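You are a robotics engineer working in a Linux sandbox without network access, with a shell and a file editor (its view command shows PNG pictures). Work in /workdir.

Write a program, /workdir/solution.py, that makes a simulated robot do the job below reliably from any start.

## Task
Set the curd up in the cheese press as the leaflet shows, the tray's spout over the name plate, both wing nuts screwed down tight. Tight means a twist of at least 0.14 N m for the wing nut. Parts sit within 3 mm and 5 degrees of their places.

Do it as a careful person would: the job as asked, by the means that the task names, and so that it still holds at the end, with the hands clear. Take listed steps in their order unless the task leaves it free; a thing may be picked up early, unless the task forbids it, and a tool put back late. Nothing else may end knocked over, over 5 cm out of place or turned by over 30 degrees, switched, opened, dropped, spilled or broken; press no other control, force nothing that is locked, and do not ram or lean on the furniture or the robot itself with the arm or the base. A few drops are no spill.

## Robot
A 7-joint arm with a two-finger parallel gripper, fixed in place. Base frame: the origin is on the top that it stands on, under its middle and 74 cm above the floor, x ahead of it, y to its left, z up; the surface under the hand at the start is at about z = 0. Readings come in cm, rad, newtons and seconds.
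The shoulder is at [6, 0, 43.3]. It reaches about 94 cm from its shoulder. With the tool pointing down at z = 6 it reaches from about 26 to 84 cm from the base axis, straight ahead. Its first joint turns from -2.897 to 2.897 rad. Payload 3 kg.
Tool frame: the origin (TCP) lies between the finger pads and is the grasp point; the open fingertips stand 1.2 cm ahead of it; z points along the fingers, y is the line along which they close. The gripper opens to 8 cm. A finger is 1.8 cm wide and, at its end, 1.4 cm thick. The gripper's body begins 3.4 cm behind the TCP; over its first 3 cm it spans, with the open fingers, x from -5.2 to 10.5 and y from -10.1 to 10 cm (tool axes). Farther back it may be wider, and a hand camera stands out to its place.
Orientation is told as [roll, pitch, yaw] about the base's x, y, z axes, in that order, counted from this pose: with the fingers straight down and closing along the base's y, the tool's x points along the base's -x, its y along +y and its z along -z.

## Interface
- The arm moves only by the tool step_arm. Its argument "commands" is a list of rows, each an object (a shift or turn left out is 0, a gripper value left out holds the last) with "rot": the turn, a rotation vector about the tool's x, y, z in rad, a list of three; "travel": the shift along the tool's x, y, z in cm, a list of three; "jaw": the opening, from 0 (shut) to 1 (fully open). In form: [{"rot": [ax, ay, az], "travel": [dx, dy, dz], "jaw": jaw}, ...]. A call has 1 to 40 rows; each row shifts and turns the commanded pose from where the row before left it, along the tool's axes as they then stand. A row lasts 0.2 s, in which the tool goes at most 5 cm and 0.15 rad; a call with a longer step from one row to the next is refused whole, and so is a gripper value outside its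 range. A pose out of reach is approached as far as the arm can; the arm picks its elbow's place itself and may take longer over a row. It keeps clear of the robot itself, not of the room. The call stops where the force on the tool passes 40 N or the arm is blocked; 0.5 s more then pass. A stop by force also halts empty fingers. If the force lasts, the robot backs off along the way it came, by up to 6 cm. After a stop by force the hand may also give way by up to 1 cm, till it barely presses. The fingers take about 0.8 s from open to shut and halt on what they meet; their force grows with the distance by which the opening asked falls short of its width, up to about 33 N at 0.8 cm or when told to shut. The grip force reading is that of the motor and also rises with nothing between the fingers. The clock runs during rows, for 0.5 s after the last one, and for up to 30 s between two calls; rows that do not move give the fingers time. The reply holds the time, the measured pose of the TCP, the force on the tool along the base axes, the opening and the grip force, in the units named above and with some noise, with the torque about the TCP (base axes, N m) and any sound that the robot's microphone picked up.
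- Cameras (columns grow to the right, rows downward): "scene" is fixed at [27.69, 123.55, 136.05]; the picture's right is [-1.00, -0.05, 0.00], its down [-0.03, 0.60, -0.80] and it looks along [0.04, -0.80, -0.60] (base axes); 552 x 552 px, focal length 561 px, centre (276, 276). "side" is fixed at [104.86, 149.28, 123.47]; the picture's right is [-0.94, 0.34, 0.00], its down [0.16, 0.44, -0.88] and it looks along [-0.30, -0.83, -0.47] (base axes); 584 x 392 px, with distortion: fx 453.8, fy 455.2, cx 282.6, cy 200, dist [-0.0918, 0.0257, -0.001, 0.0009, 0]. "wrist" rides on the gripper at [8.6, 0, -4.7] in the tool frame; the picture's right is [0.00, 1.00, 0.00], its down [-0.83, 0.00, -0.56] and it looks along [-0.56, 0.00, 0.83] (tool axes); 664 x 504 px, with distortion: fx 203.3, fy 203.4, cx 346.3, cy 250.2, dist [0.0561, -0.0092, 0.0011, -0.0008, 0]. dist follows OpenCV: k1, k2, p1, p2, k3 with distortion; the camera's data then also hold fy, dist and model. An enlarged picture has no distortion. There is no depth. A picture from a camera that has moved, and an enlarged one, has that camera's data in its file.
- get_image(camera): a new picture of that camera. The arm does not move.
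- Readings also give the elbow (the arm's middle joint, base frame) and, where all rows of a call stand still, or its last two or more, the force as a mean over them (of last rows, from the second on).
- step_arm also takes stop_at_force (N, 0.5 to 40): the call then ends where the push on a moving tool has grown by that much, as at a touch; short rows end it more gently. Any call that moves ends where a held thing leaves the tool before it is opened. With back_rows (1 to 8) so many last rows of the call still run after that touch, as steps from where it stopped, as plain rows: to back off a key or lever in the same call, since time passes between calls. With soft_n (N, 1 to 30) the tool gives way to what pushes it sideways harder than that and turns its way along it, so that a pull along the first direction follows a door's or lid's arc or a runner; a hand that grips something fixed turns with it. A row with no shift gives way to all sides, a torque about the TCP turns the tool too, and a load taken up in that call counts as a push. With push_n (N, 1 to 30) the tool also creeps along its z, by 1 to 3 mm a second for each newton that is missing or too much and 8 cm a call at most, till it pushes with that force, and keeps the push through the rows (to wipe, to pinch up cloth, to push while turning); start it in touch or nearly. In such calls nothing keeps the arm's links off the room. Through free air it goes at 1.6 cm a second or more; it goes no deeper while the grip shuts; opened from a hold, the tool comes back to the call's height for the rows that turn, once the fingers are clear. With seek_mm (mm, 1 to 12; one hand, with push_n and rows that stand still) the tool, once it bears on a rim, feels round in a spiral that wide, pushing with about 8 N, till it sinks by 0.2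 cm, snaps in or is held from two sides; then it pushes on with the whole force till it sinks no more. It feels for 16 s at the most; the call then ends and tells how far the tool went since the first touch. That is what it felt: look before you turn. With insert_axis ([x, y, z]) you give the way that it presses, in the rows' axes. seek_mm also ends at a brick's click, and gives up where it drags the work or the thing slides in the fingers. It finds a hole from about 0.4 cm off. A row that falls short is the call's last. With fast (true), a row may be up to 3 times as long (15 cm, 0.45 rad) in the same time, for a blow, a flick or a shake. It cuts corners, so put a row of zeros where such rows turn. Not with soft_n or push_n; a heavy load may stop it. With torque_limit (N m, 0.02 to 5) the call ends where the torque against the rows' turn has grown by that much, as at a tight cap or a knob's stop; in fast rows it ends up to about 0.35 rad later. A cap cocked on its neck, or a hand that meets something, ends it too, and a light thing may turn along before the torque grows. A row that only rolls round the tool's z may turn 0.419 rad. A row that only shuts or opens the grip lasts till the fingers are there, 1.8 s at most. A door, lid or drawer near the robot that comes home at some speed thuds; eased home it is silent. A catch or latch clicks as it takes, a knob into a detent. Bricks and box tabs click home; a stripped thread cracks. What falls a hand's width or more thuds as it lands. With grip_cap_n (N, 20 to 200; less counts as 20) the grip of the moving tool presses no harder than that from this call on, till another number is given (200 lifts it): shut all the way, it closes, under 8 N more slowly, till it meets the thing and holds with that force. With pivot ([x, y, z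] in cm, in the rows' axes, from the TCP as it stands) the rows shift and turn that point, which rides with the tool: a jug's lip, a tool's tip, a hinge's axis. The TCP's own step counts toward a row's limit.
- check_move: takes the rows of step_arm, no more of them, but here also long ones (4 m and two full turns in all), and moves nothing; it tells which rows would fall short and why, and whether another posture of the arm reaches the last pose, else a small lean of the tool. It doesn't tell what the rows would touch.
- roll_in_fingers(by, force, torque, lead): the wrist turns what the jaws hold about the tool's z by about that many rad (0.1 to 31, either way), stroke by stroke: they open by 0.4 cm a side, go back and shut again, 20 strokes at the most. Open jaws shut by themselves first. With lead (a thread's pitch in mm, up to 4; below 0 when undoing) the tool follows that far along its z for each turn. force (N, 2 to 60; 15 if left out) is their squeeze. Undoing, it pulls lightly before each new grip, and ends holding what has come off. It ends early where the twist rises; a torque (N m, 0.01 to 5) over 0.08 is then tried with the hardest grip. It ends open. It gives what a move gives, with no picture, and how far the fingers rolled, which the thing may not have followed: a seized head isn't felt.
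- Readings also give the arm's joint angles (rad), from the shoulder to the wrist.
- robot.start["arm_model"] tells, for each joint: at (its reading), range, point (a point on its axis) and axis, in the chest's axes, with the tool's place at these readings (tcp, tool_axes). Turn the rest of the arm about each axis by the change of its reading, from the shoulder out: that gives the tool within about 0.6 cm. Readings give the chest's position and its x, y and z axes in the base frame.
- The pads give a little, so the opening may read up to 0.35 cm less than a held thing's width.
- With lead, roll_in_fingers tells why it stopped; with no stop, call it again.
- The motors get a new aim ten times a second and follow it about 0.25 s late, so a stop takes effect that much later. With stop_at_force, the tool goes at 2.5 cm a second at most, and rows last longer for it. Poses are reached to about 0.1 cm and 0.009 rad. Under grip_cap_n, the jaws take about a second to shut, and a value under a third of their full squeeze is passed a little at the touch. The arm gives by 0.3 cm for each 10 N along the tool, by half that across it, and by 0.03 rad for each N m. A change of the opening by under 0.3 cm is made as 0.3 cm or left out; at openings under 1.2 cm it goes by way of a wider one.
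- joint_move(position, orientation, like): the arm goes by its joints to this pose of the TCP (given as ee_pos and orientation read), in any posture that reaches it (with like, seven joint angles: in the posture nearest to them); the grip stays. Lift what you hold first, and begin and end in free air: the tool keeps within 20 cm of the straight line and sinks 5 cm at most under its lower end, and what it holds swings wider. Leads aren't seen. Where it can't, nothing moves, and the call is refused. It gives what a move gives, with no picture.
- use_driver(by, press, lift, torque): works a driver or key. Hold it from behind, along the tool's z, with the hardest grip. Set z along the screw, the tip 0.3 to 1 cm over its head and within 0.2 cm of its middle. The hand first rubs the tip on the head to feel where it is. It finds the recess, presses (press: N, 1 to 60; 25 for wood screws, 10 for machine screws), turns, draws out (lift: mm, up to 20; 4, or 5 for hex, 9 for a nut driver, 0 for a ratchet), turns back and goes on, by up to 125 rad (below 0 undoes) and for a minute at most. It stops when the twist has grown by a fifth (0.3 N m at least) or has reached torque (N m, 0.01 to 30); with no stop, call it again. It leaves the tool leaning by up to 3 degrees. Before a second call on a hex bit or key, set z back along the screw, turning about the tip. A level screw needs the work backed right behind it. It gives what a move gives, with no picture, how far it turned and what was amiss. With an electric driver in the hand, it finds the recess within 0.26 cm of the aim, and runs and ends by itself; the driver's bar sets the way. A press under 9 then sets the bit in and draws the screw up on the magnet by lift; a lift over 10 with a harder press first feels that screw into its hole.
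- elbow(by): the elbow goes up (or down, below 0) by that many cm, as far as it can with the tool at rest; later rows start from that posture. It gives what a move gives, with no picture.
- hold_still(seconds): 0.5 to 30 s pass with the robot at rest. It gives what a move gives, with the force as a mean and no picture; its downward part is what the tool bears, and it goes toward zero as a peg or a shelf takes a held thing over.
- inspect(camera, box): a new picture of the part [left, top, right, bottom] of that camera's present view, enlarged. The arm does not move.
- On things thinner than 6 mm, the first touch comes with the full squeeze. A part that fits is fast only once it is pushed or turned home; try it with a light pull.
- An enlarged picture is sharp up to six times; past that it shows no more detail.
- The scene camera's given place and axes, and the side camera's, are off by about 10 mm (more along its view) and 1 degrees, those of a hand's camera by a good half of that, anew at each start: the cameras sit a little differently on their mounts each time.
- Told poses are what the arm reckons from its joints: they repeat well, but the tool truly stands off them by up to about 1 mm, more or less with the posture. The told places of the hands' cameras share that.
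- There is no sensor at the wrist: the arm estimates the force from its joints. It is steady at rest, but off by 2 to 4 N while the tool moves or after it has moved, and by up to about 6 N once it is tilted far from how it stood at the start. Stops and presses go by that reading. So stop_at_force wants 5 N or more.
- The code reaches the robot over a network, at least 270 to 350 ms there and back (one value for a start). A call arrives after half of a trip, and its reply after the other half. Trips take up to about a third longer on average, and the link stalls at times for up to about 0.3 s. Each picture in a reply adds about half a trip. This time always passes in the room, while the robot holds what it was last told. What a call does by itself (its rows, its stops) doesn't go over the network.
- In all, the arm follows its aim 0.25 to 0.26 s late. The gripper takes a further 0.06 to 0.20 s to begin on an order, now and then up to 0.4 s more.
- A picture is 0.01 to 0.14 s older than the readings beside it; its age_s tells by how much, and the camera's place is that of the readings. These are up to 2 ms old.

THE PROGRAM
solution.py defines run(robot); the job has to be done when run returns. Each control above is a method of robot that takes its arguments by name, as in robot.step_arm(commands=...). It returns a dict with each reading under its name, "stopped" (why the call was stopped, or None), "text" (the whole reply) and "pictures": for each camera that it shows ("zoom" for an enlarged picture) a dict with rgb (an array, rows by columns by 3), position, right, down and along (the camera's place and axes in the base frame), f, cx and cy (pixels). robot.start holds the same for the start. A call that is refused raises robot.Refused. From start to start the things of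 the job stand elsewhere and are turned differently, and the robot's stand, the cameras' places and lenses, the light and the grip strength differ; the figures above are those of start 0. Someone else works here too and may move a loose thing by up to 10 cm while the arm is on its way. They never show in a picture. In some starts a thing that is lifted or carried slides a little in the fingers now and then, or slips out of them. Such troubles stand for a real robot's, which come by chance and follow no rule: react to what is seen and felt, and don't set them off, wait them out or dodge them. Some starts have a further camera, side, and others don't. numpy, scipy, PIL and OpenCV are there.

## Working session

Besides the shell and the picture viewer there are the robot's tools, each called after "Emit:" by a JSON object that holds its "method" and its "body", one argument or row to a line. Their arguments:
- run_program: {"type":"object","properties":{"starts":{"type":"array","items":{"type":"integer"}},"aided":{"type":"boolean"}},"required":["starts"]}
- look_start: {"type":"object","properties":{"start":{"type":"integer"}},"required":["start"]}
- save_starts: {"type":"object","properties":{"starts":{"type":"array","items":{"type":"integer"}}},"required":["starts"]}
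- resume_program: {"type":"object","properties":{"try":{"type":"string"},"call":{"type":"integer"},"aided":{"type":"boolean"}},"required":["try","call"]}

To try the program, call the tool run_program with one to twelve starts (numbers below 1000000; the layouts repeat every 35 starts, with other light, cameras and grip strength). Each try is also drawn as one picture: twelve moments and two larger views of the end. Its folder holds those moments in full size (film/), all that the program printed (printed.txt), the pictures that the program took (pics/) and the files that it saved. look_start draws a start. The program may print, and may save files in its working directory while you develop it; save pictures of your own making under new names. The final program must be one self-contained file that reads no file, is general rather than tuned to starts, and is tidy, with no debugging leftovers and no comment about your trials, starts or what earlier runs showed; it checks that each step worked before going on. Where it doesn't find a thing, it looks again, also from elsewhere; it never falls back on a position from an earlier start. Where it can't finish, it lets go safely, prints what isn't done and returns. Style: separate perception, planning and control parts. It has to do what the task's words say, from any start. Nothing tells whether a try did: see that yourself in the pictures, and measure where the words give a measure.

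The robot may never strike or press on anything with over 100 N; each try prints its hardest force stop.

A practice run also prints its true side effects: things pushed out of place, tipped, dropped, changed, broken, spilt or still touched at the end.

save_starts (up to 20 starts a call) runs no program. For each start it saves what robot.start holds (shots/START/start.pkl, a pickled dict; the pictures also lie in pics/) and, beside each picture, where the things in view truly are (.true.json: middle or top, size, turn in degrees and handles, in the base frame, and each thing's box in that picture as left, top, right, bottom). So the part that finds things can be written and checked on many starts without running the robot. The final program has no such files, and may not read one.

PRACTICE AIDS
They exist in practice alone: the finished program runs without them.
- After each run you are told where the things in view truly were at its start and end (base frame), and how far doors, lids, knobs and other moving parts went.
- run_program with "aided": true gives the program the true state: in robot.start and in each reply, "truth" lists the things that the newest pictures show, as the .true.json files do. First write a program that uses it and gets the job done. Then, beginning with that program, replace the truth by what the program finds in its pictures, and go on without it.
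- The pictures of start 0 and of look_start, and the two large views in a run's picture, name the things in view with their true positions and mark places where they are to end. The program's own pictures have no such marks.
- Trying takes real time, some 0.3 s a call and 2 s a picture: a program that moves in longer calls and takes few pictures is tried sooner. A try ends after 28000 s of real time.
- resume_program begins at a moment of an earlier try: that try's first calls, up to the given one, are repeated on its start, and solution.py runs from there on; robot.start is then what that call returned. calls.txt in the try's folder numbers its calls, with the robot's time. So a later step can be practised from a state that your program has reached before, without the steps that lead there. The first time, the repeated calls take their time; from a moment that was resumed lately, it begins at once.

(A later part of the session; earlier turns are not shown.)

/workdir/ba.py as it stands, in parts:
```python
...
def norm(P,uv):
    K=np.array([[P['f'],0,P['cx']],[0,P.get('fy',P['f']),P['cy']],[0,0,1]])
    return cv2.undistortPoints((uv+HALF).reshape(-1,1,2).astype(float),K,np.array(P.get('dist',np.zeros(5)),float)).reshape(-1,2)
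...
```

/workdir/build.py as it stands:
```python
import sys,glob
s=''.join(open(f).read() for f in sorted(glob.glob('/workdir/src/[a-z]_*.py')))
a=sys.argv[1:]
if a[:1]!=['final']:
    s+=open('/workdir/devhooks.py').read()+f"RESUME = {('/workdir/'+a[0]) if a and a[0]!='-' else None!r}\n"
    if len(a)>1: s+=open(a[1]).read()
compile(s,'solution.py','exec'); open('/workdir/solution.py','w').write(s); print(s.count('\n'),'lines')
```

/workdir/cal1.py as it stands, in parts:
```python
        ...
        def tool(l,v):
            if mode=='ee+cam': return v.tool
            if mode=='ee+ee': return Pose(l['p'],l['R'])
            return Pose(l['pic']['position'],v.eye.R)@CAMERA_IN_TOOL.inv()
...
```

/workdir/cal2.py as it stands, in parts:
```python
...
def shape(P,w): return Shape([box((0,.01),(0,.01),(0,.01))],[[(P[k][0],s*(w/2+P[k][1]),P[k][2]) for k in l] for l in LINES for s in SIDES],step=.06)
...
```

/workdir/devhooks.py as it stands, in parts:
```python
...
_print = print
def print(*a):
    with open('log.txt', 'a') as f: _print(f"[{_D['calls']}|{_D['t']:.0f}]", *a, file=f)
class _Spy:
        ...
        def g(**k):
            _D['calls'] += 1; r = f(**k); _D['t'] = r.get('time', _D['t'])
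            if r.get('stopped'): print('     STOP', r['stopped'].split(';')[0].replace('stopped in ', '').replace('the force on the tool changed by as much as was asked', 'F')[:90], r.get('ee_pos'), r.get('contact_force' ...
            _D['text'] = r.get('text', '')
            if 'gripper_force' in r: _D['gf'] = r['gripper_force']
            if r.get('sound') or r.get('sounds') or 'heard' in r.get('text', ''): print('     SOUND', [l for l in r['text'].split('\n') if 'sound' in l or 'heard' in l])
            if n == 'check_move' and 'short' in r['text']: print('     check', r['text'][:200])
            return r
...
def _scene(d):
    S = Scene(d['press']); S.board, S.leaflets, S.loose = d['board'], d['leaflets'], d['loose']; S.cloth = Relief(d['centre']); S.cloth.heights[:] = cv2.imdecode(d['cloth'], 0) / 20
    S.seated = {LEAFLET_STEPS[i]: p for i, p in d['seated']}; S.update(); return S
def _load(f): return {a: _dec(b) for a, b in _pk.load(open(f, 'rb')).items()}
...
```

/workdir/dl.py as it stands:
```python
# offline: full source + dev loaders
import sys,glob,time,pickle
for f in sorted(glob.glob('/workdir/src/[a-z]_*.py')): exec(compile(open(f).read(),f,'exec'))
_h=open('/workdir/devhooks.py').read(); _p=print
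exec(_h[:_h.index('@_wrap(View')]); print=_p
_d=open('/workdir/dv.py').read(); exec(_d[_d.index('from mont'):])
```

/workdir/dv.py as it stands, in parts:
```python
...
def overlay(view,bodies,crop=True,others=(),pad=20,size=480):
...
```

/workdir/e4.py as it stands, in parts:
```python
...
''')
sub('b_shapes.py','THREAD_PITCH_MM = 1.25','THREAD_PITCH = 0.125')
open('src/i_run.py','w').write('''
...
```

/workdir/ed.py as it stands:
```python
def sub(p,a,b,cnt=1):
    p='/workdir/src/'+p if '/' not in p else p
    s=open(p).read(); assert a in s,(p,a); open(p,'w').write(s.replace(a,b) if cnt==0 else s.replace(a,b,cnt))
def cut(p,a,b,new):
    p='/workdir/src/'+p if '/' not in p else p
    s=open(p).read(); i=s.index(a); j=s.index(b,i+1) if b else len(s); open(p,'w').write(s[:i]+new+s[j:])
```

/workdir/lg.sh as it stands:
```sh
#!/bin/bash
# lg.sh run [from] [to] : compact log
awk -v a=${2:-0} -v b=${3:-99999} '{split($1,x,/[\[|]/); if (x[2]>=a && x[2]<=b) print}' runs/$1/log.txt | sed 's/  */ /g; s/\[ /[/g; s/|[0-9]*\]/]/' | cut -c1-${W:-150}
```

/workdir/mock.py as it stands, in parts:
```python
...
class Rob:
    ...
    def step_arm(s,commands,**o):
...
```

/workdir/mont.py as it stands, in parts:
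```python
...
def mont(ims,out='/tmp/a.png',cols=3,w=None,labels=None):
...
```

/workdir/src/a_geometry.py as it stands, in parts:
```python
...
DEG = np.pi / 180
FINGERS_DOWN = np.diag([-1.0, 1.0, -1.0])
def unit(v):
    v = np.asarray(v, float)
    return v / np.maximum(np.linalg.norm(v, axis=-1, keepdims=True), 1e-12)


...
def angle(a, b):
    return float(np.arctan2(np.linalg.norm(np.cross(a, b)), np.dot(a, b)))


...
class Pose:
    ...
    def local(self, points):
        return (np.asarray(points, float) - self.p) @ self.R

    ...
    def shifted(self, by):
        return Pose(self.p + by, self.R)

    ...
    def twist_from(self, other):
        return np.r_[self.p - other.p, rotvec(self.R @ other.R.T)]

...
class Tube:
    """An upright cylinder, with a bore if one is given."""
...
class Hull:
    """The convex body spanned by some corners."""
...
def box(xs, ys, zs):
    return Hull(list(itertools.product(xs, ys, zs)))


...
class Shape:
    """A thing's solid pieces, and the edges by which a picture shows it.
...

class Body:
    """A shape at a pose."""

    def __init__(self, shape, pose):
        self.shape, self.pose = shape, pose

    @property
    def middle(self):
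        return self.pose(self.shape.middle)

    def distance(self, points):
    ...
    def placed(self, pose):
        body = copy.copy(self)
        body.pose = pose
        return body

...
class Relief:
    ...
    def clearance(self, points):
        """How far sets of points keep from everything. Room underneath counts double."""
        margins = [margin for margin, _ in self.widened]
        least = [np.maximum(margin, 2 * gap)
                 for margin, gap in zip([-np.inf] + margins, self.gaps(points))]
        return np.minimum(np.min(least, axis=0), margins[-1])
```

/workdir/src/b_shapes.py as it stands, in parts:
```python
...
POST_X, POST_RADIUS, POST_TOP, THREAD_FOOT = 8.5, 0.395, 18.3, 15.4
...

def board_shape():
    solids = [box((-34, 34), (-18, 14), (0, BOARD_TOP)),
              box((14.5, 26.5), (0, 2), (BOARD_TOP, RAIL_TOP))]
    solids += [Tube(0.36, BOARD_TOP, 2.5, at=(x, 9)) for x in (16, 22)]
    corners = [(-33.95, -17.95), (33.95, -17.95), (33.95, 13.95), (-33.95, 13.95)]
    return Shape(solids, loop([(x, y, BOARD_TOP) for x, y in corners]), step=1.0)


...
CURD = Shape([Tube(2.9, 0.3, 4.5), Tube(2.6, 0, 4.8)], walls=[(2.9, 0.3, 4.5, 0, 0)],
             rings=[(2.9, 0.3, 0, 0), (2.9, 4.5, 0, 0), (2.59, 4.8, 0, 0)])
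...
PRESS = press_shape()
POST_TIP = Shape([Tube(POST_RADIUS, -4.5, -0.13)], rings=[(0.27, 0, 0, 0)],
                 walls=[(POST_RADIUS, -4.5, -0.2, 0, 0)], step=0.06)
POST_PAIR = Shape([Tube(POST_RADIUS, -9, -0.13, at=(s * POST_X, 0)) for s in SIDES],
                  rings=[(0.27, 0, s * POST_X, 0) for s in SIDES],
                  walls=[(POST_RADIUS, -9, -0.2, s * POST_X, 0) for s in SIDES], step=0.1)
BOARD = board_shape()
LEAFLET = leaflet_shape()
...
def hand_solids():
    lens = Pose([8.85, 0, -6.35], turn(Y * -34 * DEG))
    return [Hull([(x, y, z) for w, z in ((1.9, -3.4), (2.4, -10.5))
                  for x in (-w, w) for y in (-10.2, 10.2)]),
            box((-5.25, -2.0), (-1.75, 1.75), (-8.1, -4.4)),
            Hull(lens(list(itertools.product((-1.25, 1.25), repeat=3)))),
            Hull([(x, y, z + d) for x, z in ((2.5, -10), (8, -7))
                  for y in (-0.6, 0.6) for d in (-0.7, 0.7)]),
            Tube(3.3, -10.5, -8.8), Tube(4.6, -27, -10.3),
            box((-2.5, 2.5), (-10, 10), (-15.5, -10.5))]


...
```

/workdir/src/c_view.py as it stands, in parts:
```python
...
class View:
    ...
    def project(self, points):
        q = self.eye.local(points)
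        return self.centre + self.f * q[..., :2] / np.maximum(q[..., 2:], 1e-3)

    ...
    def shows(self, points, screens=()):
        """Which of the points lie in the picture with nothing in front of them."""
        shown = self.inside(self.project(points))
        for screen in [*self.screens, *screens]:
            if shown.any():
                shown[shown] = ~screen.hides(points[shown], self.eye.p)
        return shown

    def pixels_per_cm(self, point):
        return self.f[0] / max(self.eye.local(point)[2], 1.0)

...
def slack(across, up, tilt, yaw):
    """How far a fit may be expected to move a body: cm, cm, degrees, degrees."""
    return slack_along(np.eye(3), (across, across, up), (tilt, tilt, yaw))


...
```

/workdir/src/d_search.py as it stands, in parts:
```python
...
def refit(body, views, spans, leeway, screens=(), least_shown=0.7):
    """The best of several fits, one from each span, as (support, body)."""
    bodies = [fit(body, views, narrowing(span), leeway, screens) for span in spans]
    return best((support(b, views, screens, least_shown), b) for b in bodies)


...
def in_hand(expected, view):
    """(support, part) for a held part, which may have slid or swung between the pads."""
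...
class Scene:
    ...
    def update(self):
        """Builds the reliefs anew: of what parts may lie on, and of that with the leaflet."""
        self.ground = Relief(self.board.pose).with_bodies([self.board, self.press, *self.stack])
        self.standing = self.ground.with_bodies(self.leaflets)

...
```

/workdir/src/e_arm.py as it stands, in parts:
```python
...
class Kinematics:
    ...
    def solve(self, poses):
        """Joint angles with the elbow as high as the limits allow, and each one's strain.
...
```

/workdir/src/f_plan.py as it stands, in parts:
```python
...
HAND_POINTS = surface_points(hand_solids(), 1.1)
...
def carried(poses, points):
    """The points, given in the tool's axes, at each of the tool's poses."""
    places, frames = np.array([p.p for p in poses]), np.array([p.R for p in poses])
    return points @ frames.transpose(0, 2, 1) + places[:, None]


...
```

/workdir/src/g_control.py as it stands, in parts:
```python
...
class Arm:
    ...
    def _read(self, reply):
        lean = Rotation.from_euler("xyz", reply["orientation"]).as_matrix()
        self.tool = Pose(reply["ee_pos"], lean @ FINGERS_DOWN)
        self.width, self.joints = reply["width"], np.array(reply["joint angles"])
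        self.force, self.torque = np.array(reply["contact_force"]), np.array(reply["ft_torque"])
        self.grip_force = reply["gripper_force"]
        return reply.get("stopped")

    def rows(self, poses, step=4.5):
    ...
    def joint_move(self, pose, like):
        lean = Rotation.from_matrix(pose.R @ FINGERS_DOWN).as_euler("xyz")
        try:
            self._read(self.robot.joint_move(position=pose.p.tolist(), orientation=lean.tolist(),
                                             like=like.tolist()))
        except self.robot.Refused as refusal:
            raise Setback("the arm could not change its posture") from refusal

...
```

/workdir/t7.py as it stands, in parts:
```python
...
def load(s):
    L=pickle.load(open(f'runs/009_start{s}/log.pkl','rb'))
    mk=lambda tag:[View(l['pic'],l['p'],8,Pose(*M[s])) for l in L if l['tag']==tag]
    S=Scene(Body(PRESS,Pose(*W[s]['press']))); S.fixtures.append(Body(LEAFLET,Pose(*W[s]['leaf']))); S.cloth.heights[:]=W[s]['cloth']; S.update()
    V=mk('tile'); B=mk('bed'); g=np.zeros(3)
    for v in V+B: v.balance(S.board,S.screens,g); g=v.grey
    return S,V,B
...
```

```bash
cd /workdir && cat > x_a.py <<'E'
def run(robot):
    robot.start={**robot.start,"pictures":pickle_start()["pictures"]}; arm=Arm(robot); K=Kinematics(pickle_start())
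    def show(t,r): arm._read(r); _print(t,r['time'],np.round(r['ee_pos'],1),np.round(r['joint angles'],2),r['elbow'],r.get('stopped'),[l[44:150] for l in r['text'].split('\n') if 'reach' in l])
    out=unit(np.r_[arm.tool.p[:2]-K.shoulder[:2],0])
    show('roll',robot.step_arm(commands=[{'rot':[0,0,-0.14]}]*5))
    show('e',robot.elbow(by=30))
    show('out',robot.step_arm(commands=arm.rows([arm.tool.shifted(out*2+Z)])))
    show('e',robot.elbow(by=30))
    show('out',robot.step_arm(commands=arm.rows([arm.tool.shifted(out*10+12*Z)])))
    show('e',robot.elbow(by=30))
    _print(K.solve([arm.tool])[0].round(2))
    show('out',robot.step_arm(commands=arm.rows([arm.tool.shifted(out*6+12*Z)])))
    show('e',robot.elbow(by=30))
    _print(K.solve([arm.tool])[0].round(2))
    lean = Rotation.from_matrix(arm.tool.R @ FINGERS_DOWN).as_euler("xyz")
    r=robot.joint_move(position=arm.tool.p.tolist(),orientation=lean.tolist(),like=K.solve([arm.tool])[0][0].tolist()); show('j',r); _print(r['text'][:900])
def pickle_start(): return _pk.load(open('/workdir/runs/018_start44/start.pkl','rb'))
E
python3 build.py - x_a.py
```

```text
2710 lines
```

Emit:
{"method": "resume_program", "body": {
  "try": "018_start44",
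  "call": 587
}}

```text
start 44: the program ran to its end; ended at 1239 s after 9 calls; force stops 0; side effects: none; picture: runs/024_start44/film.png
truly, at the start (base frame, cm): whey tray middle [72.3, 14.7, 2.3], turned -135.0 degrees; drained curd middle [76.9, 29.8, 3.6], turned -148.0 degrees; cheese mould middle [58.1, 26.7, 4.5], turned 55.0 degrees; follower disc middle [61.9, 43.2, 2.2], turned 88.0 degrees; pressure block middle [46.7, -19.7, 2.6], turned -7.0 degrees; press crossbar middle [42.0, 20.9, 1.4], turned -134.0 degrees; press spring middle [46.0, -9.3, 2.6], turned -41.0 degrees; thick washer middle [42.1, -7.4, 2.3], turned -135.0 degrees; press spring middle [40.2, -4.0, 2.6], turned 176.0 degrees; thick washer middle [37.1, -12.4, 2.3], turned -135.0 degrees; wing nut middle [42.0, 14.9, 2.1], turned 44.0 degrees; wing nut middle [29.0, -7.1, 2.3], turned -135.0 degrees; cheese press bed middle [53.4, 5.3, 9.7], turned -135.0 degrees; grey dairy board middle [52.0, 6.7, 1.3], turned -135.0 degrees
truly, at the end (base frame, cm): whey tray middle [52.6, 6.1, 4.8], turned -135.0 degrees; cheese mould middle [53.5, 5.3, 7.4], turned 70.0 degrees; follower disc middle [53.4, 5.4, 10.5], turned 64.0 degrees; pressure block middle [53.4, 5.4, 11.3], turned -140.0 degrees; press crossbar middle [53.5, 5.3, 13.4], turned 45.0 degrees; press spring middle [59.5, 11.3, 15.5], turned 37.0 degrees; thick washer middle [47.4, -0.8, 17.1], turned 6.0 degrees; press spring middle [47.5, -0.8, 15.5], turned 146.0 degrees; thick washer middle [59.4, 11.2, 17.1], turned 163.0 degrees; wing nut middle [59.5, 11.2, 18.7], turned 170.0 degrees; wing nut middle [29.1, -7.1, 2.3], turned -135.0 degrees; yellow t-shirt middle [61.0, -25.0, 3.2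], its own corners (two of the hem, then the upper outer ends) [[56.5, -20.9, 0.2], [60.7, -24.3, 0.1], [56.3, -34.5, 0.1], [63.0, -15.9, 0.1]], the middle of its top edge [66.3, -31.5, 0.3], 19% lying open; cheese press bed middle [53.5, 5.2, 9.7], turned -135.0 degrees; grey dairy board middle [52.1, 6.6, 1.3], turned -135.0 degrees
roll 1225.8 [28.8 -7.2 10.5] [-1.93  0.75  1.    2.92 -2.01  0.65  1.45] [3.69, -25.6, 63.41] None []
e 1228.0 [28.8 -7.2 10.6] [-0.97  0.38  0.32  2.8  -2.2   0.14  1.99] [18.8, -14.11, 69.79] None ['an: row 1']
out 1229.1 [30.6 -7.8 11.6] [-0.93  0.33  0.28  2.8  -2.    0.1   1.8 ] [18.51, -12.88, 70.61] None []
e 1230.2 [30.6 -7.8 11.6] [-0.94  0.33  0.29  2.8  -2.01  0.1   1.81] [18.4, -13.0, 70.61] None ['an: row 1']
out 1233.1 [ 40.2 -10.8  23.7] [-0.91 -0.2   0.69  2.89  0.29  0.37 -0.04] [10.2, 3.18, 75.5] None []
e 1234.3 [ 40.2 -10.8  23.6] [-0.91 -0.2   0.69  2.89  0.29  0.37 -0.03] [10.2, 3.11, 75.5] None ['an: row 1']
[[-0.31 -0.16 -0.    2.89 -0.04  0.35  0.2 ]]
out 1235.9 [ 45.8 -12.7  35.6] [-0.88 -0.37  0.59  2.62  0.26  0.79 -0.04] [6.31, 6.81, 75.21] None []
e 1237.4 [ 45.8 -12.7  35.6] [-0.63 -0.33  0.33  2.63  0.13  0.77  0.07] [5.3, 3.79, 75.71] None ['an: row 1']
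[[-0.3  -0.31 -0.    2.63 -0.03  0.77  0.18]]
j 1239.0 [ 45.8 -12.7  35.6] [-0.3  -0.31  0.    2.63 -0.02  0.77  0.18] [4.31, 0.59, 75.89] None []
time: 1239.0
ee_pos: [45.85, -12.67, 35.57]
orientation: [-0.009, -0.056, -0.464]
contact_force: [0.2, -1.6, 0.5]
ft_torque: [0.01, -0.2, -0.08]
width: 2.94
gripper_force: 0.0
joint angles: [-0.305, -0.311, 0.003, 2.632, -0.023, 0.768, 0.178]
elbow: [4.31, 0.59, 75.89]
chest position: [-0.01, 0.0, 43.3]
chest axes: [[1.0, 0.0, 0.0], [0.0, 1.0, 0.0], [0.0, 0.0, 1.0]]
```

```bash
cd /workdir && cat x_c.py; ls runs | tail -30 | tr '\n' ' '; for r in runs/019_*; do echo $r; cat $r/printed.txt | cut -c1-260 | head -30; done
```

```text
def run(robot):
    def go(w, n=3):
        o = f'{w}: '
        r = robot.step_arm(commands=[{'jaw': w / 8}])
        for k in range(n + 1):
            o += f"{r['width']}/{r['gripper_force']}{'!' if r.get('stopped') else ''}@{r['time'] % 100:.1f} "
            if k < n: r = robot.hold_still(seconds=0.5)
        _print(o)
    for w in PROTO:
        if w == 'see':
            r = robot.get_image(camera='wrist')
        else: go(w)
PROTO=[6.2,5.9,5.6,5.3,5.0,'see',6.2,'see',5.9,5.6,5.3,5.0,4.7,'see',6.2,'see',5.9,5.6,5.3,5.0,4.7,6.5]
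010_start6 011_start0 011_start2 011_start3 011_start5 011_start7 011_start9 012_start0 012_start2 012_start5 012_start7 013_start2 014_start0 015_start0 016_start0 017_start0 018_start35 018_start36 018_start37 018_start38 018_start40 018_start41 018_start42 018_start44 019_start41 020_start44 021_start44 022_start44 023_start44 024_start44 runs/019_start41
6.2: 6.23/0.0@36.6 6.23/0.1@37.9 6.23/0.0@39.2 6.23/0.0@40.5 
5.9: 5.93/0.1@42.2 5.93/0.2@43.5 5.93/0.1@44.8 5.93/0.0@46.1 
5.6: 5.51/1.4@47.7 5.51/1.7@49.0 5.51/1.7@50.3 5.51/1.6@51.7 
5.3: 5.28/2.6@52.9 5.28/2.8@54.2 5.28/3.1@55.4 5.28/2.5@56.7 
5.0: 5.02/0.1!@58.3 5.02/1.9@59.6 5.02/2.1@60.9 5.02/2.4@62.2 
6.2: 6.23/0.0@63.8 6.23/0.0@65.2 6.23/0.1@66.5 6.23/0.0@67.8 
5.9: 5.93/0.1@69.9 5.93/0.0@71.3 5.93/0.0@72.6 5.93/0.1@73.9 
5.6: 5.62/0.0@75.5 5.62/0.1@76.8 5.62/0.1@78.1 5.62/0.1@79.4 
5.3: 5.13/1.6@80.9 5.13/1.5@82.2 5.13/1.8@83.6 5.13/1.6@84.9 
5.0: 5.05/0.0!@86.5 5.05/0.3@87.9 4.98/1.0@89.2 5.02/2.2@90.5 
4.7: 4.18/14.2!@91.9 4.18/13.6@93.2 4.71/1.6@94.5 4.71/1.4@95.9 
6.2: 6.23/0.1@97.6 6.23/0.1@98.9 6.23/0.2@0.2 6.23/0.0@1.5 
5.9: 5.93/0.1@3.6 5.93/0.1@4.9 5.93/0.2@6.2 5.93/0.0@7.6 
5.6: 5.62/0.1@9.1 5.62/0.1@10.4 5.62/0.1@11.7 5.62/0.1@13.0 
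5.3: 5.32/0.0@14.6 5.32/0.0@15.9 5.32/0.1@17.2 5.32/0.0@18.5 
5.0: 4.86/3.2@20.0 4.83/2.1@21.3 4.83/0.8@22.6 4.83/1.3@24.0 
4.7: 4.14/11.8!@25.4 4.71/2.1@26.7 4.71/2.2@28.0 4.71/1.5@29.3 
6.5: 6.54/0.1@30.6 6.54/0.0@31.9 6.54/0.1@33.2 6.54/0.0@34.5 
```

```bash
cd /workdir && for s in 36 37 38 40 41 42 44; do echo == $s; a=$(grep -m1 "STEP curd" runs/018_start$s/log.txt | sed 's/\[\([0-9]*\).*/\1/'); W=130 ./lg.sh 018_start$s $((a+5)) $((a+30)) | grep -v "seat shift" | head -9; done
```

```text
== 36
[59] STOP row 4: the held thing left the tool [78.51, 30.61, 4.4] [1.8, -1.9, 0.8]
[61] close True 5.8 4.93 6.2
[64] hand 0.38 d [0.01 0.01 -0.02] rot [-0.2 0.3 0.1] w 4.93
[66] hand 0.32 d [0.04 -0.01 -0.01] rot [0.1 0.2 -0. ] w 4.93
[72] lower True [0.03 0.03 -0.03] drop 0.0 F [3.5 -2.4 -1.9]
[78] seat check curd: 0.65 off [0.1 0.12 -0. ] tilt 0.3 ok
[78] STEP mould 0 cpu 26
== 37
[65] STOP row 4: the held thing left the tool [71.27, 25.43, 4.54] [2.1, -0.3, 2.2]
[67] close True 5.8 4.93 4.9
[70] hand 0.28 d [0.08 0. 0.74] rot [-0.4 -26.2 -0.1] w 4.91
[72] hand 0.25 d [0.05 0. 0.76] rot [-0.6 -25.4 -0.1] w 4.91
[78] STOP row 8: F [49.93, 1.7, 7.5] [-0.5, 0.1, 3.3]
[78] lower True [0.02 -0.04 0.08] drop 0.0 F [-0.5 0.1 3.3]
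== 38
[63] STOP row 4: the held thing left the tool [25.63, 77.12, 5.06] [-0.5, -1.6, 1.3]
[64] STOP row 2: the held thing left the tool [25.63, 77.09, 5.04] [-0.5, -2.0, 1.7]
[65] STOP row 2: the held thing left the tool [25.63, 77.11, 5.06] [0.2, -1.0, 2.1]
[66] STOP row 1: the held thing left the tool [25.65, 77.13, 5.14] [0.0, -0.6, 0.8]
[67] close True 5.8 5.08 7.4
[69] Setback with the curd: the part has slipped from the fingers
[75] press [24.09 46.23 0.01] -90.77 0.41
== 40
[64] STOP row 4: the held thing left the tool [23.91, 76.69, 4.56] [-0.5, -0.1, 2.2]
[66] close True 5.8 4.92 5.0
[69] hand 0.27 d [-0.3 0.01 0.4 ] rot [0.1 -3.7 0. ] w 4.92
[71] hand 0.27 d [-0.28 0.01 0.42] rot [0.3 -3.4 0.1] w 4.92
[72] STOP row 4: F [23.99, 46.63, 8.91] [0.4, -0.6, 0.4]
[72] lower False [0.04 -0.05 1.46] drop 0.0 F [0.4 -0.6 0.4]
[74] hand 0.22 d [-0.06 -0.01 0.01] rot [-0.2 0.6 -0.1] w 4.92
[75] STOP row 4: F [24.0, 46.65, 8.97] [1.3, 0.4, -0.2]
[75] lower False [0.05 0.02 1.52] drop 0.0 F [1.3 0.4 -0.2]
== 41
[64] STOP row 4: the held thing left the tool [28.22, 74.89, 4.33] [-1.7, -0.7, 0.1]
[66] STOP row 2: the held thing left the tool [28.23, 74.86, 4.4] [-1.0, 0.3, -0.4]
[67] STOP row 2: the held thing left the tool [28.24, 74.88, 4.46] [-1.6, 1.2, -0.3]
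[68] STOP row 2: the held thing left the tool [28.27, 74.89, 4.5] [-1.7, 1.0, 0.5]
[70] close True 5.8 4.22 4.2
[71] STOP row 1: the held thing left the tool [28.29, 74.87, 4.53] [-2.5, -0.1, -1.2]
[73] Setback with the curd: the curd was not lifted
[79] press [34.05 41.56 0.01] -90.19 0.67
== 42
[65] STOP row 4: the held thing left the tool [79.49, 33.28, 4.54] [0.3, 3.3, 1.4]
[67] STOP row 2: the held thing left the tool [79.49, 33.33, 4.57] [-1.0, 1.1, -0.7]
[69] STOP row 2: the held thing left the tool [79.51, 33.36, 4.58] [-0.3, 1.5, -1.4]
[71] close True 5.8 4.31 7.2
[74] hand 0.25 d [0.04 -0. 0.01] rot [0. -1.5 -0. ] w 4.29
[75] STOP row 38: the held thing left the tool [57.02, 8.8, 11.22] [-1.4, 0.2, 0.0]
[75] Setback with the curd: the hand was stopped on its way
[77] hand 0.35 d [0.12 -0. 0.68] rot [-0.3 9.9 0.1] w 4.28
[78] STOP row 3: F [74.02, 25.83, 6.67] [0.1, 2.5, -1.4]
== 44
[98] STOP row 4: the held thing left the tool [76.86, 29.83, 4.51] [-2.7, -1.9, 0.6]
[99] close True 5.8 5.12 3.6
[100] STOP row 3: the held thing left the tool [76.83, 29.79, 5.12] [-1.8, -1.4, -1.5]
[102] Setback with the curd: the curd was not lifted
[108] press [53.34 5.36 0. ] -135.31 0.59
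```

```bash
cd /workdir && for r in runs/00[5-9]_* runs/01[0-2]_*; do f=$r/log.txt; [ -f $f ] || f=$r/printed.txt; echo "== $r $(grep -n -m1 -i -E 'squeeze|soft' $r/solution.py | cut -c1-60)"; grep -i -A9 -m1 -E "STEP curd" $f | grep -E "close|grip|hand|STOP" | grep -v plan | sed 's/  */ /g' | cut -c1-110 | head -3; done 2>/dev/null | head -90; grep -n -A14 "def close_on" runs/012_start0/solution.py
```

```text
== runs/005_start4 
== runs/006_start0 
== runs/007_start0 
== runs/008_start0 
== runs/008_start14 
== runs/008_start17 
== runs/008_start3 
== runs/009_start1 
== runs/009_start12 
== runs/009_start13 
== runs/009_start15 
== runs/009_start16 
== runs/009_start17 
== runs/009_start2 
== runs/009_start20 
== runs/009_start29 
== runs/009_start32 
== runs/009_start7 
== runs/009_start9 
== runs/010_start0 543:    squeeze: how far under its width the jaws may be tol
[89|200s] STOP stopped in row 5: the held thing left the tool; the commanded pose is now the measured one [76.
[91|202s] hand 0.17 d [-0. 0. 0.] rot [ 0.5 12.8 -0.1] w 5.54
== runs/010_start6 543:    squeeze: how far under its width the jaws may be tol
[310|598s] STOP stopped in row 2: the held thing left the tool; the commanded pose is now the measured one [28
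[312|600s] hand 0.77 d [ 0.13 -0.01 0.65] rot [-0.1 0.2 0. ] w 5.62
[314|610s] hand 0.17 d [0.33 0.01 1.25] rot [-0.2 13.9 0.1] w 5.51
== runs/011_start0 547:    squeeze: how far under its width the jaws may be tol
== runs/011_start2 547:    squeeze: how far under its width the jaws may be tol
== runs/011_start3 547:    squeeze: how far under its width the jaws may be tol
== runs/011_start5 547:    squeeze: how far under its width the jaws may be tol
== runs/011_start7 547:    squeeze: how far under its width the jaws may be tol
== runs/011_start9 547:    squeeze: how far under its width the jaws may be tol
== runs/012_start0 550:    squeeze: how far under its width the jaws may be tol
[66|134] STOP row 2: the held thing left the tool [76.05, 19.5, 4.5] [0.8, 0.6, 0.7]
[69|138] STOP row 1: the held thing left the tool [76.08, 19.48, 5.2] [-1.1, 0.5, -1.9]
[72|148] hand 0.50 d [-0.23 -0. 1.21] rot [-0. -0.6 0. ] w 5.4
== runs/012_start2 550:    squeeze: how far under its width the jaws may be tol
[69|149] curd: the fingers did not close on the curd as they should
== runs/012_start5 550:    squeeze: how far under its width the jaws may be tol
[65|136] STOP row 2: the held thing left the tool [23.92, 76.54, 4.46] [-0.2, 0.2, 1.9]
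[67|139] STOP row 2: the held thing left the tool [23.92, 76.54, 4.44] [-0.9, 0.6, 1.9]
[69|142] STOP row 2: the held thing left the tool [23.92, 76.55, 4.45] [-0.7, -0.4, 2.7]
== runs/012_start7 550:    squeeze: how far under its width the jaws may be tol
[67|146] STOP row 2: the held thing left the tool [79.53, 33.25, 5.12] [0.1, 0.3, -0.2]
[69|149] STOP row 2: the held thing left the tool [79.55, 33.22, 5.15] [0.4, -1.6, -1.0]
[71|152] curd: the fingers did not close on the curd as they should
```

```bash
cd /workdir && ls runs | head -20 | tr '\n' ' '; ls *.py | tr '\n' ' '; echo; for r in runs/011_* ; do echo "== $r"; ls $r | head -3 | tr '\n' ' '; (cat $r/log.txt 2>/dev/null || cat $r/printed.txt) | grep -i -A5 "exam curd" | sed 's/  */ /g' | cut -c1-130 | head -7; done; grep -n -B2 -A12 "squeeze)" runs/011_start0/solution.py | head -60
```

```text
003_start4 004_start4 005_start4 006_start0 007_start0 008_start0 008_start14 008_start17 008_start3 009_start1 009_start12 009_start13 009_start15 009_start16 009_start17 009_start2 009_start20 009_start29 009_start32 009_start7 ba.py build.py cal1.py cal2.py cal3.py dev.py devhooks.py dl.py dv.py e1.py e2.py e3.py e4.py ed.py gt.py kin_test.py meas1.py meas2.py meas3.py meas4.py meas5.py mock.py mont.py show.py solution.py summ.py t1.py t10.py t11.py t12.py t13.py t14.py t15.py t2.py t3.py t4.py t5.py t6.py t7.py t8.py t9.py tri_f.py truth.py x_a.py x_c.py x_curd.py x_screw.py xl.py xl2.py xl3.py 
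== runs/011_start0
calls.txt exam_28.pkl film == runs/011_start2
calls.txt exam_28.pkl film == runs/011_start3
calls.txt exam_28.pkl film == runs/011_start5
calls.txt exam_28.pkl film == runs/011_start7
calls.txt exam_29.pkl film == runs/011_start9
calls.txt exam_28.pkl film 2032-            self.planner.unreached.append(pick.tool)
2033-            raise Setback(f"the fingers met something on their way to the {part.kind.name}")
2034:        arm.set_jaws(grip.width - part.kind.squeeze)
2035-        if not -0.45 < arm.width - grip.width < 0.35:
2036-            arm.set_jaws(grip.opening)
2037-            arm.follow([hover], 1.0)
2038-            raise Setback(f"the fingers did not close on the {part.kind.name} as they should")
2039-        scene.loose, self.held = others, part.placed(grip.tool.inv())
2040-        self.grip_width = arm.width
2041-        if arm.follow([tool.shifted(out), hover], 1.0):
2042-            raise Setback(f"the {part.kind.name} was not lifted")
2043-        self.look_in_hand()
2044-        return True
2045-
2046-    def still_holds(self):
```

```bash
cd /workdir && cat x_curd.py; for r in runs/013_* runs/014_*; do echo $r; cat $r/printed.txt | cut -c1-240 | head -40; done
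```

```text
@_wrap(Arm, 'set_jaws')
def _(old, s, w):
    if abs(w - 5.3) < 0.01:
        w = (5.4, 5.15, 0)[int(abs(s.robot.start['ee_pos'][0]) * 100) % 3]
        for t in (5.7, 5.55, 5.4, 5.15):
            if t > w: old(s, t); print('   curd ask', t, s.width, _D['gf']); old(s, 6.4)
        old(s, w); print('   curd FINAL ask', w, s.width, _D['gf'])
    else: old(s, w)
runs/013_start2
(5.35,) 5.4/2.2>5.4/2.2 5.4/1.5>5.4/1.9 5.33/3.0>5.29/2.3 5.33/3.1>5.29/2.1 5.29/3.4>5.29/2.5
(5.3,) 5.37/2.4>5.37/1.5 5.33/1.4>5.33/1.9 5.33/1.9>5.37/2.3 5.29/9.6>5.33/1.8 5.33/1.4>5.33/1.5
(5.25,) 5.29/1.8>5.29/1.9 4.88/18.6>5.29/1.5 5.25/3.7>5.18/2.6 5.25/1.8>5.25/1.3 5.33/1.9>5.29/2.4
(5.2,) 5.29/3.6>5.25/2.1 5.18/7.6>5.22/1.9 5.25/1.7>5.25/2.1 5.14/25.8>5.25/1.3 5.25/2.5>5.22/1.8
(5.1,) 5.18/2.0>5.18/2.4 5.14/3.0>5.14/2.6 5.14/3.2>5.14/2.3 5.18/2.1>5.14/2.1 5.14/0.1>5.14/1.8
(5.0,) 4.55/14.7>5.03/1.9 5.03/2.0>5.03/1.9 5.03/1.9>5.03/2.1 5.07/2.0>5.07/2.2 5.03/2.2>5.03/2.1
(5.9, 5.25) 5.29/1.1>5.29/1.1 5.14/3.5>5.07/1.7 5.14/2.4>5.14/2.2 5.25/1.4>5.25/1.0 5.29/1.3>5.29/1.1
(5.9, 5.55, 5.2) 5.22/2.4>5.22/1.0 5.25/1.1>5.25/1.3 5.22/1.1>5.22/1.0 5.25/0.8>5.22/1.5 5.14/3.8>5.07/2.2
(5.8, 5.45, 5.1) 5.14/1.7>5.11/1.7 5.11/1.7>5.11/1.4 5.11/1.6>5.11/1.7 5.11/2.2>5.11/2.5 5.11/2.2>5.11/1.9
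runs/014_start0
```

```bash
cd /workdir && cat ed.py && python3 - <<'E'
from ed import *
sub('src/a_geometry.py','''class Body:
    """A shape at a pose."""
''','''class Squashed(Shape):
    """A soft shape, narrowed along its y to some share of its width."""

    def __init__(self, whole, share):
        self.__dict__.update(whole.__dict__)
        self.whole, self.scale = whole, np.array([1, share, 1])

    def distance(self, points):
        return self.whole.distance(points / self.scale)

    def entry(self, points, rays, skin=0.015):
        return self.whole.entry(points / self.scale, rays / self.scale, skin)

    def edges(self, eyes, every=1):
        points, tangents, seen = self.whole.edges(eyes / self.scale, every)
        return points * self.scale, tangents * self.scale, seen


class Body:
    """A shape at a pose."""
''')
E
cat > /tmp/t.py <<'E'
exec(open('dl.py').read())
ims=[]
for f in ['018_start36/hand_64','018_start37/hand_70','018_start40/hand_69','018_start42/hand_74','018_start42/hand_77','012_start0/hand_72']:
    try: d=_load(f'runs/{f}.pkl')
    except Exception as e: print(f,e); continue
    v=d['view']; e=d['expected']
    for sh in (0,0.1,0.2):
        e.shape=Squashed(CURD,(v.opening+sh)/5.8)
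        sc,p=in_hand(e,v); T=v.tool.R.T; t=p.pose.twist_from(e.pose)
        print(f,sh,round(sc,2),T@(p.middle-e.middle),(T@t[3:]/DEG).round(1))
        if sh==0.1: ims.append(overlay(v,[p],size=420))
mont(ims,cols=3)
E
python3 /tmp/t.py; cat mont.py | head -20
```

```text
def sub(p,a,b,cnt=1):
    p='/workdir/src/'+p if '/' not in p else p
    s=open(p).read(); assert a in s,(p,a); open(p,'w').write(s.replace(a,b) if cnt==0 else s.replace(a,b,cnt))
def cut(p,a,b,new):
    p='/workdir/src/'+p if '/' not in p else p
    s=open(p).read(); i=s.index(a); j=s.index(b,i+1) if b else len(s); open(p,'w').write(s[:i]+new+s[j:])
018_start36/hand_64 0 0.86 [ 0.01  0.01 -0.02] [ 0.2  0.2 -0. ]
018_start36/hand_64 0.1 0.74 [-0.09  0.01  0.02] [0.2 0.1 0.2]
018_start36/hand_64 0.2 0.62 [-0.13  0.02  0.03] [0.1 0.1 0.1]
018_start37/hand_70 0 0.7 [0.09 0.   0.13] [-0.5 -0.5 -0.1]
018_start37/hand_70 0.1 0.78 [-0.06  0.    0.23] [-0.5 -0.2 -0.1]
018_start37/hand_70 0.2 0.72 [-0.21  0.    0.28] [-0.5 -0.5  0. ]
018_start40/hand_69 0 0.77 [ 0.04 -0.01 -0.05] [-0.1  1.   0.4]
018_start40/hand_69 0.1 0.83 [-0.09 -0.01  0.  ] [-0.   0.5  0.2]
018_start40/hand_69 0.2 0.69 [-0.22 -0.01  0.05] [ 0.1 -0.1  0.2]
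018_start42/hand_74 0 0.71 [0.09 0.   0.03] [ 0.1 -1.5  0.3]
018_start42/hand_74 0.1 0.61 [0.04 0.03 0.06] [-0.1 -1.5 -0.4]
018_start42/hand_74 0.2 0.47 [ 0.07 -0.01  0.02] [ 0.1 -1.9 -0.1]
018_start42/hand_77 0 0.51 [ 0.05 -0.01  0.66] [-0.1 11.2 -0.1]
018_start42/hand_77 0.1 0.48 [-0.01  0.01  0.69] [-0.1 11.   0.1]
018_start42/hand_77 0.2 0.38 [0.07 0.02 0.69] [ 0.  10.1  0.2]
012_start0/hand_72 0 0.76 [0.1  0.01 1.05] [ 0.   0.3 -0. ]
012_start0/hand_72 0.1 0.81 [0.  0.  1.1] [ 0.   0.1 -0. ]
012_start0/hand_72 0.2 0.7 [-0.13 -0.    1.16] [ 0.  -0.4  0. ]
import sys,glob
from PIL import Image, ImageDraw
def mont(ims,out='/tmp/a.png',cols=3,w=None,labels=None):
    ims=[Image.open(i).convert('RGB') if isinstance(i,str) else Image.fromarray(i) for i in ims]
    if w:
        ims=[i.resize((w,int(i.height*w/i.width)),Image.LANCZOS) for i in ims]
    cw=max(i.width for i in ims); ch=max(i.height for i in ims)
    W=Image.new('RGB',(cols*cw,ch*((len(ims)+cols-1)//cols)))
    for k,i in enumerate(ims):
        W.paste(i,(cw*(k%cols),ch*(k//cols)))
        if labels: ImageDraw.Draw(W).text((cw*(k%cols)+3,ch*(k//cols)+3),str(labels[k]),fill=(255,255,0))
    W.save(out)
if __name__=='__main__':
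    fs=sorted(sum([glob.glob(a) for a in sys.argv[3:]],[]))
    mont(fs,cols=int(sys.argv[1]),w=int(sys.argv[2]) or None,labels=[f.split('/')[-1] for f in fs])
```

View /tmp/a.png

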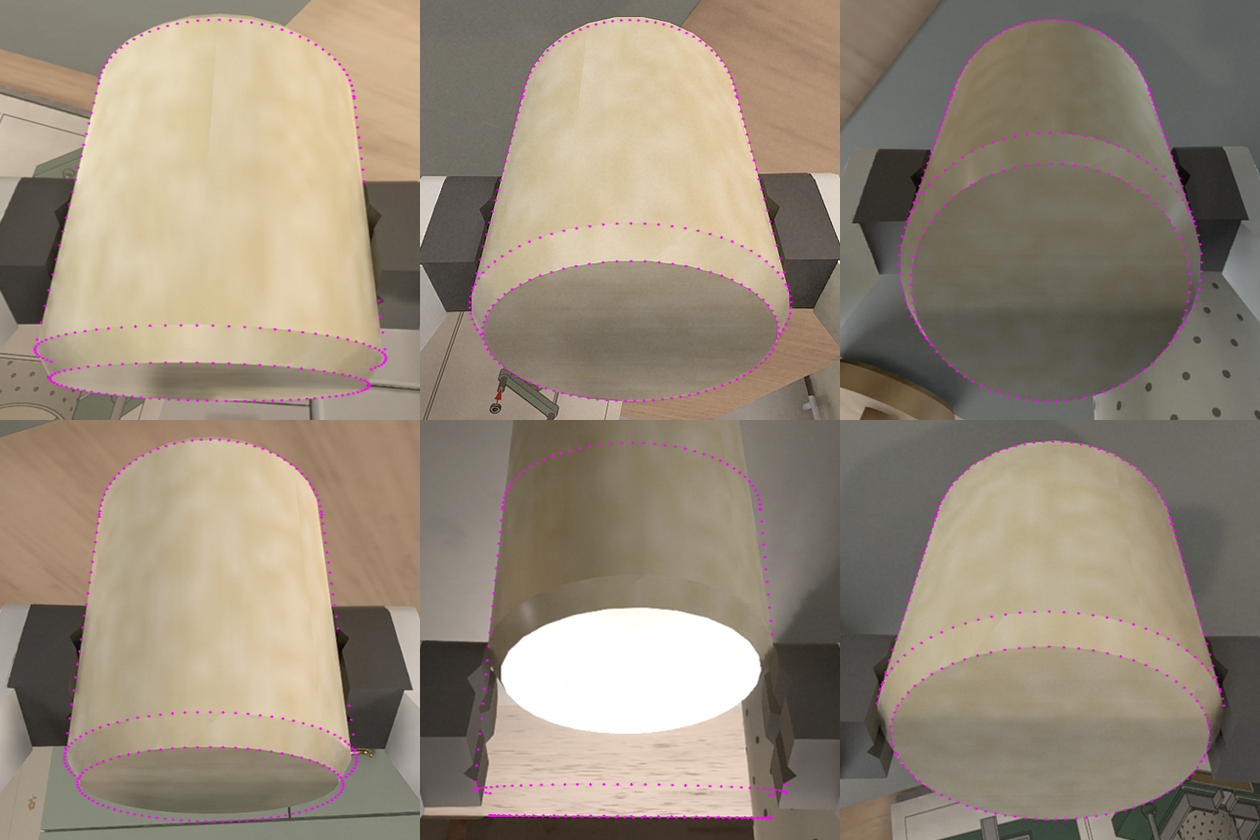

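```bash
cd /workdir && W=130 ./lg.sh 018_start40 48 135 | grep -v "seat shift" | head -50; python3 mont.py 3 460 runs/018_start40/ov_0069_* runs/018_start40/ov_0071_* runs/018_start40/ov_0074_*
```

```text
[52] seat check tray: 0.79 off [-0.07 0.05 0.02] tilt 0.1 ok
[52] STEP curd 0 cpu 20
[56] exam curd at [-30.33 0.11 3.54] axis [-0. -0. 1.] [0.86, 0.46]
[56] plan seat=True 0.1+0.6 tilt 15>15 lean 0 grip [0.08 0. 3.29] w 5.8 cpu 0
[64] STOP row 4: the held thing left the tool [23.91, 76.69, 4.56] [-0.5, -0.1, 2.2]
[66] close True 5.8 4.92 5.0
[69] hand 0.27 d [-0.3 0.01 0.4 ] rot [0.1 -3.7 0. ] w 4.92
[71] hand 0.27 d [-0.28 0.01 0.42] rot [0.3 -3.4 0.1] w 4.92
[72] STOP row 4: F [23.99, 46.63, 8.91] [0.4, -0.6, 0.4]
[72] lower False [0.04 -0.05 1.46] drop 0.0 F [0.4 -0.6 0.4]
[74] hand 0.22 d [-0.06 -0.01 0.01] rot [-0.2 0.6 -0.1] w 4.92
[75] STOP row 4: F [24.0, 46.65, 8.97] [1.3, 0.4, -0.2]
[75] lower False [0.05 0.02 1.52] drop 0.0 F [1.3 0.4 -0.2]
[77] hand 0.26 d [-0.31 0.01 0.44] rot [-0. -2.8 -0. ] w 4.92
[78] STOP row 4: F [24.04, 46.59, 8.86] [2.2, -2.0, -0.7]
[78] lower False [-0.02 0.07 1.41] drop 0.0 F [2.2 -2. -0.7]
[80] hand 0.25 d [-0.29 0.02 0.43] rot [0.2 -3.2 0.1] w 4.92
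[81] STOP row 4: F [23.95, 46.69, 9.13] [1.1, 0.1, -1.0]
[81] lower False [0.12 -0.05 1.69] drop 0.0 F [1.1 0.1 -1. ]
[83] hand 0.22 d [-0.05 -0.01 0.01] rot [-0.3 0.6 -0.1] w 4.92
[84] STOP row 4: F [23.88, 46.58, 9.05] [0.9, -1.2, -0.4]
[84] lower False [0.04 0.06 1.6 ] drop 0.0 F [0.9 -1.2 -0.4]
[86] hand 0.27 d [-0.3 0.01 0.43] rot [0.1 -3. 0. ] w 4.92
[87] STOP row 4: F [24.07, 46.71, 8.84] [2.4, -2.2, -0.2]
[87] lower False [0. 0.01 1.39] drop 0.0 F [2.4 -2.2 -0.2]
[89] hand 0.26 d [-0.27 0. 0.41] rot [0.2 -3.4 0.1] w 4.92
[95] STOP row 4: F [24.19, 46.53, 8.24] [0.2, 0.3, -1.0]
[96] STOP row 7: F [24.27, 46.46, 7.77] [0.0, -2.0, -0.8]
[96] lower True [0.12 0.06 0.32] drop 0.0 F [0. -2. -0.8]
[102] seat check curd: 0.67 off [0.3 -0.01 -0.07] tilt 0.5 BAD
[102] plan seat=True 0.3+0.1 tilt 1>0 lean 0 grip [0. 0. 3.9] w 5.8 cpu 0
[110] STOP row 4: the held thing left the tool [24.27, 46.55, 8.07] [-0.4, -0.5, 1.7]
[112] close True 5.8 4.92 4.3
[115] hand 0.32 d [0.12 0.01 0.32] rot [0.1 -23.8 0. ] w 4.92
[115] Setback with the curd: the curd cannot be seated as it sits in the fingers
[117] hand 0.35 d [-0.02 -0.01 -0.01] rot [-0.1 0.9 -0. ] w 4.92
[119] STOP row 6: F [11.68, 51.23, 5.79] [0.1, -0.5, -0.1]
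[127] press [24.06 46.55 0.07] -89.54 0.66
```

View /tmp/a.png

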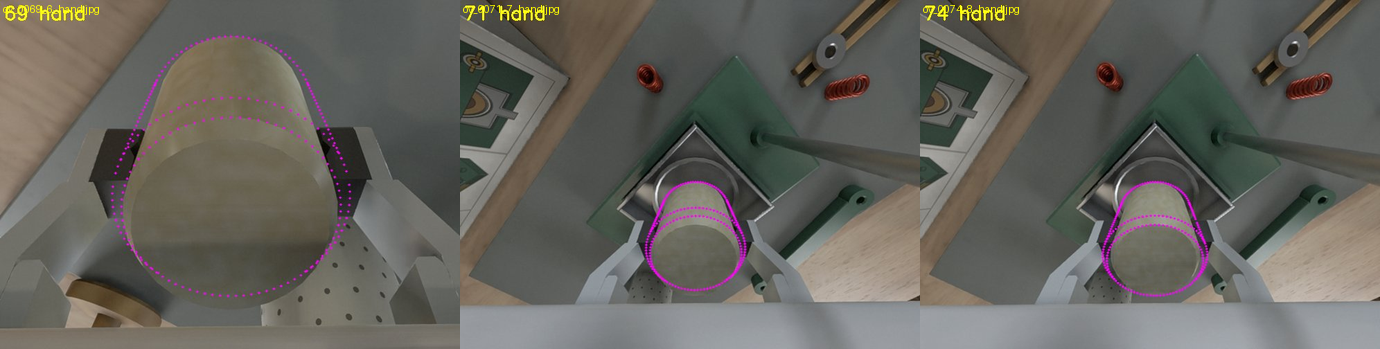

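```bash
cd /workdir && cat > /tmp/t.py <<'E'
exec(open('dl.py').read())
d=_load('runs/018_start40/seat_71.pkl'); S=_scene(d); v=d['view']
tips=S.press.pose([[8.5,0,18.3],[-8.5,0,18.3]])
H=Shape(hand_solids())
for p in [(23.99,46.63,8.91),(23.95,46.69,9.13),(24.04,46.59,8.86),(24.19,46.53,8.24),(24.27,46.46,7.77),(24.0,46.6,7.45)]:
    T=Pose(p,v.tool.R); q=T.local(tips); print(q[0],q[1],H.distance(q))
print(angle(v.tool.axis,-Z)/DEG)
rel=S.standing; T=Pose((24.0,46.6,7.45),v.tool.R); print(rel.clearance(carried([T],HAND_POINTS)))
E
python3 /tmp/t.py; ls runs/018_start40/film; python3 - <<'E'
from PIL import Image
im=Image.open('/workdir/runs/018_start40/film.png'); print(im.size)
E
```

```text
[ 8.31  6.   -7.52] [ -3.32  -5.98 -10.71] [4.75 0.82]
[ 8.32  6.02 -7.29] [ -3.31  -5.96 -10.48] [4.77 0.81]
[ 8.26  6.01 -7.58] [ -3.37  -5.97 -10.77] [4.76 0.87]
[ 8.28  6.08 -8.22] [ -3.35  -5.9  -11.41] [4.83 0.85]
[ 8.3   6.08 -8.7 ] [ -3.33  -5.9  -11.89] [4.83 0.83]
[ 8.67  5.99 -8.93] [ -2.96  -5.99 -12.13] [4.74 0.46]
15.210522460434802
[0.88]
00_0s.png
01_45s.png
02_88s.png
03_131s.png
04_191s.png
05_271s.png
06_335s.png
07_467s.png
08_650s.png
09_804s.png
10_946s.png
11_1105s.png
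(1280, 1000)
```

```bash
cd /workdir && python3 - <<'E'
from ed import *
sub('b_shapes.py','''    return [Hull([(x, y, z) for w, z in ((1.9, -3.4), (2.4, -10.5))
                  for x in (-w, w) for y in (-10.2, 10.2)]),''','''    return [Hull([(x, y, z) for w, z in ((1.9, -3.4), (2.4, -10.5))
                  for x in (-w, w) for y in (-10.2, 10.2)]
                 + [(x, y, -10.5) for x in (-3.1, 3.1) for y in (-7, 7)]),''')
sub('b_shapes.py','box((-2.5, 2.5), (-10, 10), (-15.5, -10.5))]','box((-3.1, 3.1), (-10, 10), (-15.5, -10.3))]')
cut('b_shapes.py','POST_TIP = Shape(','BOARD = board','''POST_TIP, POST_PAIR = post_tips([0]), post_tips([-POST_X, POST_X])
''')
sub('b_shapes.py','def board_shape():','''def post_tips(xs):
    return Shape([Tube(POST_RADIUS, -9, -0.13, at=(x, 0)) for x in xs],
                 rings=[(0.27, 0, x, 0) for x in xs],
                 walls=[(POST_RADIUS, -1.3, -0.2, x, 0) for x in xs], step=0.05)


def board_shape():''')
E
cat > /tmp/t.py <<'E'
exec(open('dl.py').read())
import os
def crop(v,bodies,c,h,size=200,screens=()):
    im=np.ascontiguousarray((255*np.clip(v.rgb/255.,0,1)**.7).astype(np.uint8)); lo=np.array(c)-h; s=size/(2*h)
    im=cv2.warpAffine(im,np.array([[s,0,-lo[0]*s],[0,s,-lo[1]*s]]),(size,size),flags=cv2.INTER_CUBIC)
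    for b,col in zip(bodies,[(255,0,255),(0,255,255)]):
        (P,),T,(vis,)=b.shape.edges(b.pose.local([v.eye.p])); W=b.pose(P[vis])
        for u in (v.project(W[v.shows(W,screens)])-lo)*s: cv2.circle(im,(int(u[0]*16),int(u[1]*16)),12,col,-1,cv2.LINE_AA,4)
    return im
ims=[];L=[]
for f in sorted(glob.glob('runs/01[28]_*/seat_*.pkl')):
    d=_load(f); g=d['guide']
    if g.shape not in (POST_TIP,POST_PAIR): continue
    S=_scene(d); v=d['view']; held=d['held']; H=held.placed(v.tool@held.pose); screens=[H]+S.stack
    sc,b=refit(g,[v],(0.35,0.2,0.1),slack(0.15,0.015,0.1,0.15),screens,0.15)
    tip=g.pose.p if g.shape is POST_TIP else max(g.pose([[8.5,0,0],[-8.5,0,0]]),key=lambda p:v.tool.local(p)[0])
    ims.append(crop(v,[b],v.project(tip-0.4*Z),1.0*v.pixels_per_cm(tip),170,screens)); L.append(f"{f[7:8]}_{f.split('start')[1][:-4].replace('/seat','')} {sc:.2f} {np.linalg.norm(b.pose.p-g.pose.p):.2f}")
print(len(ims)); mont(ims,cols=9,labels=L)
E
python3 /tmp/t.py
```

```text
45
```

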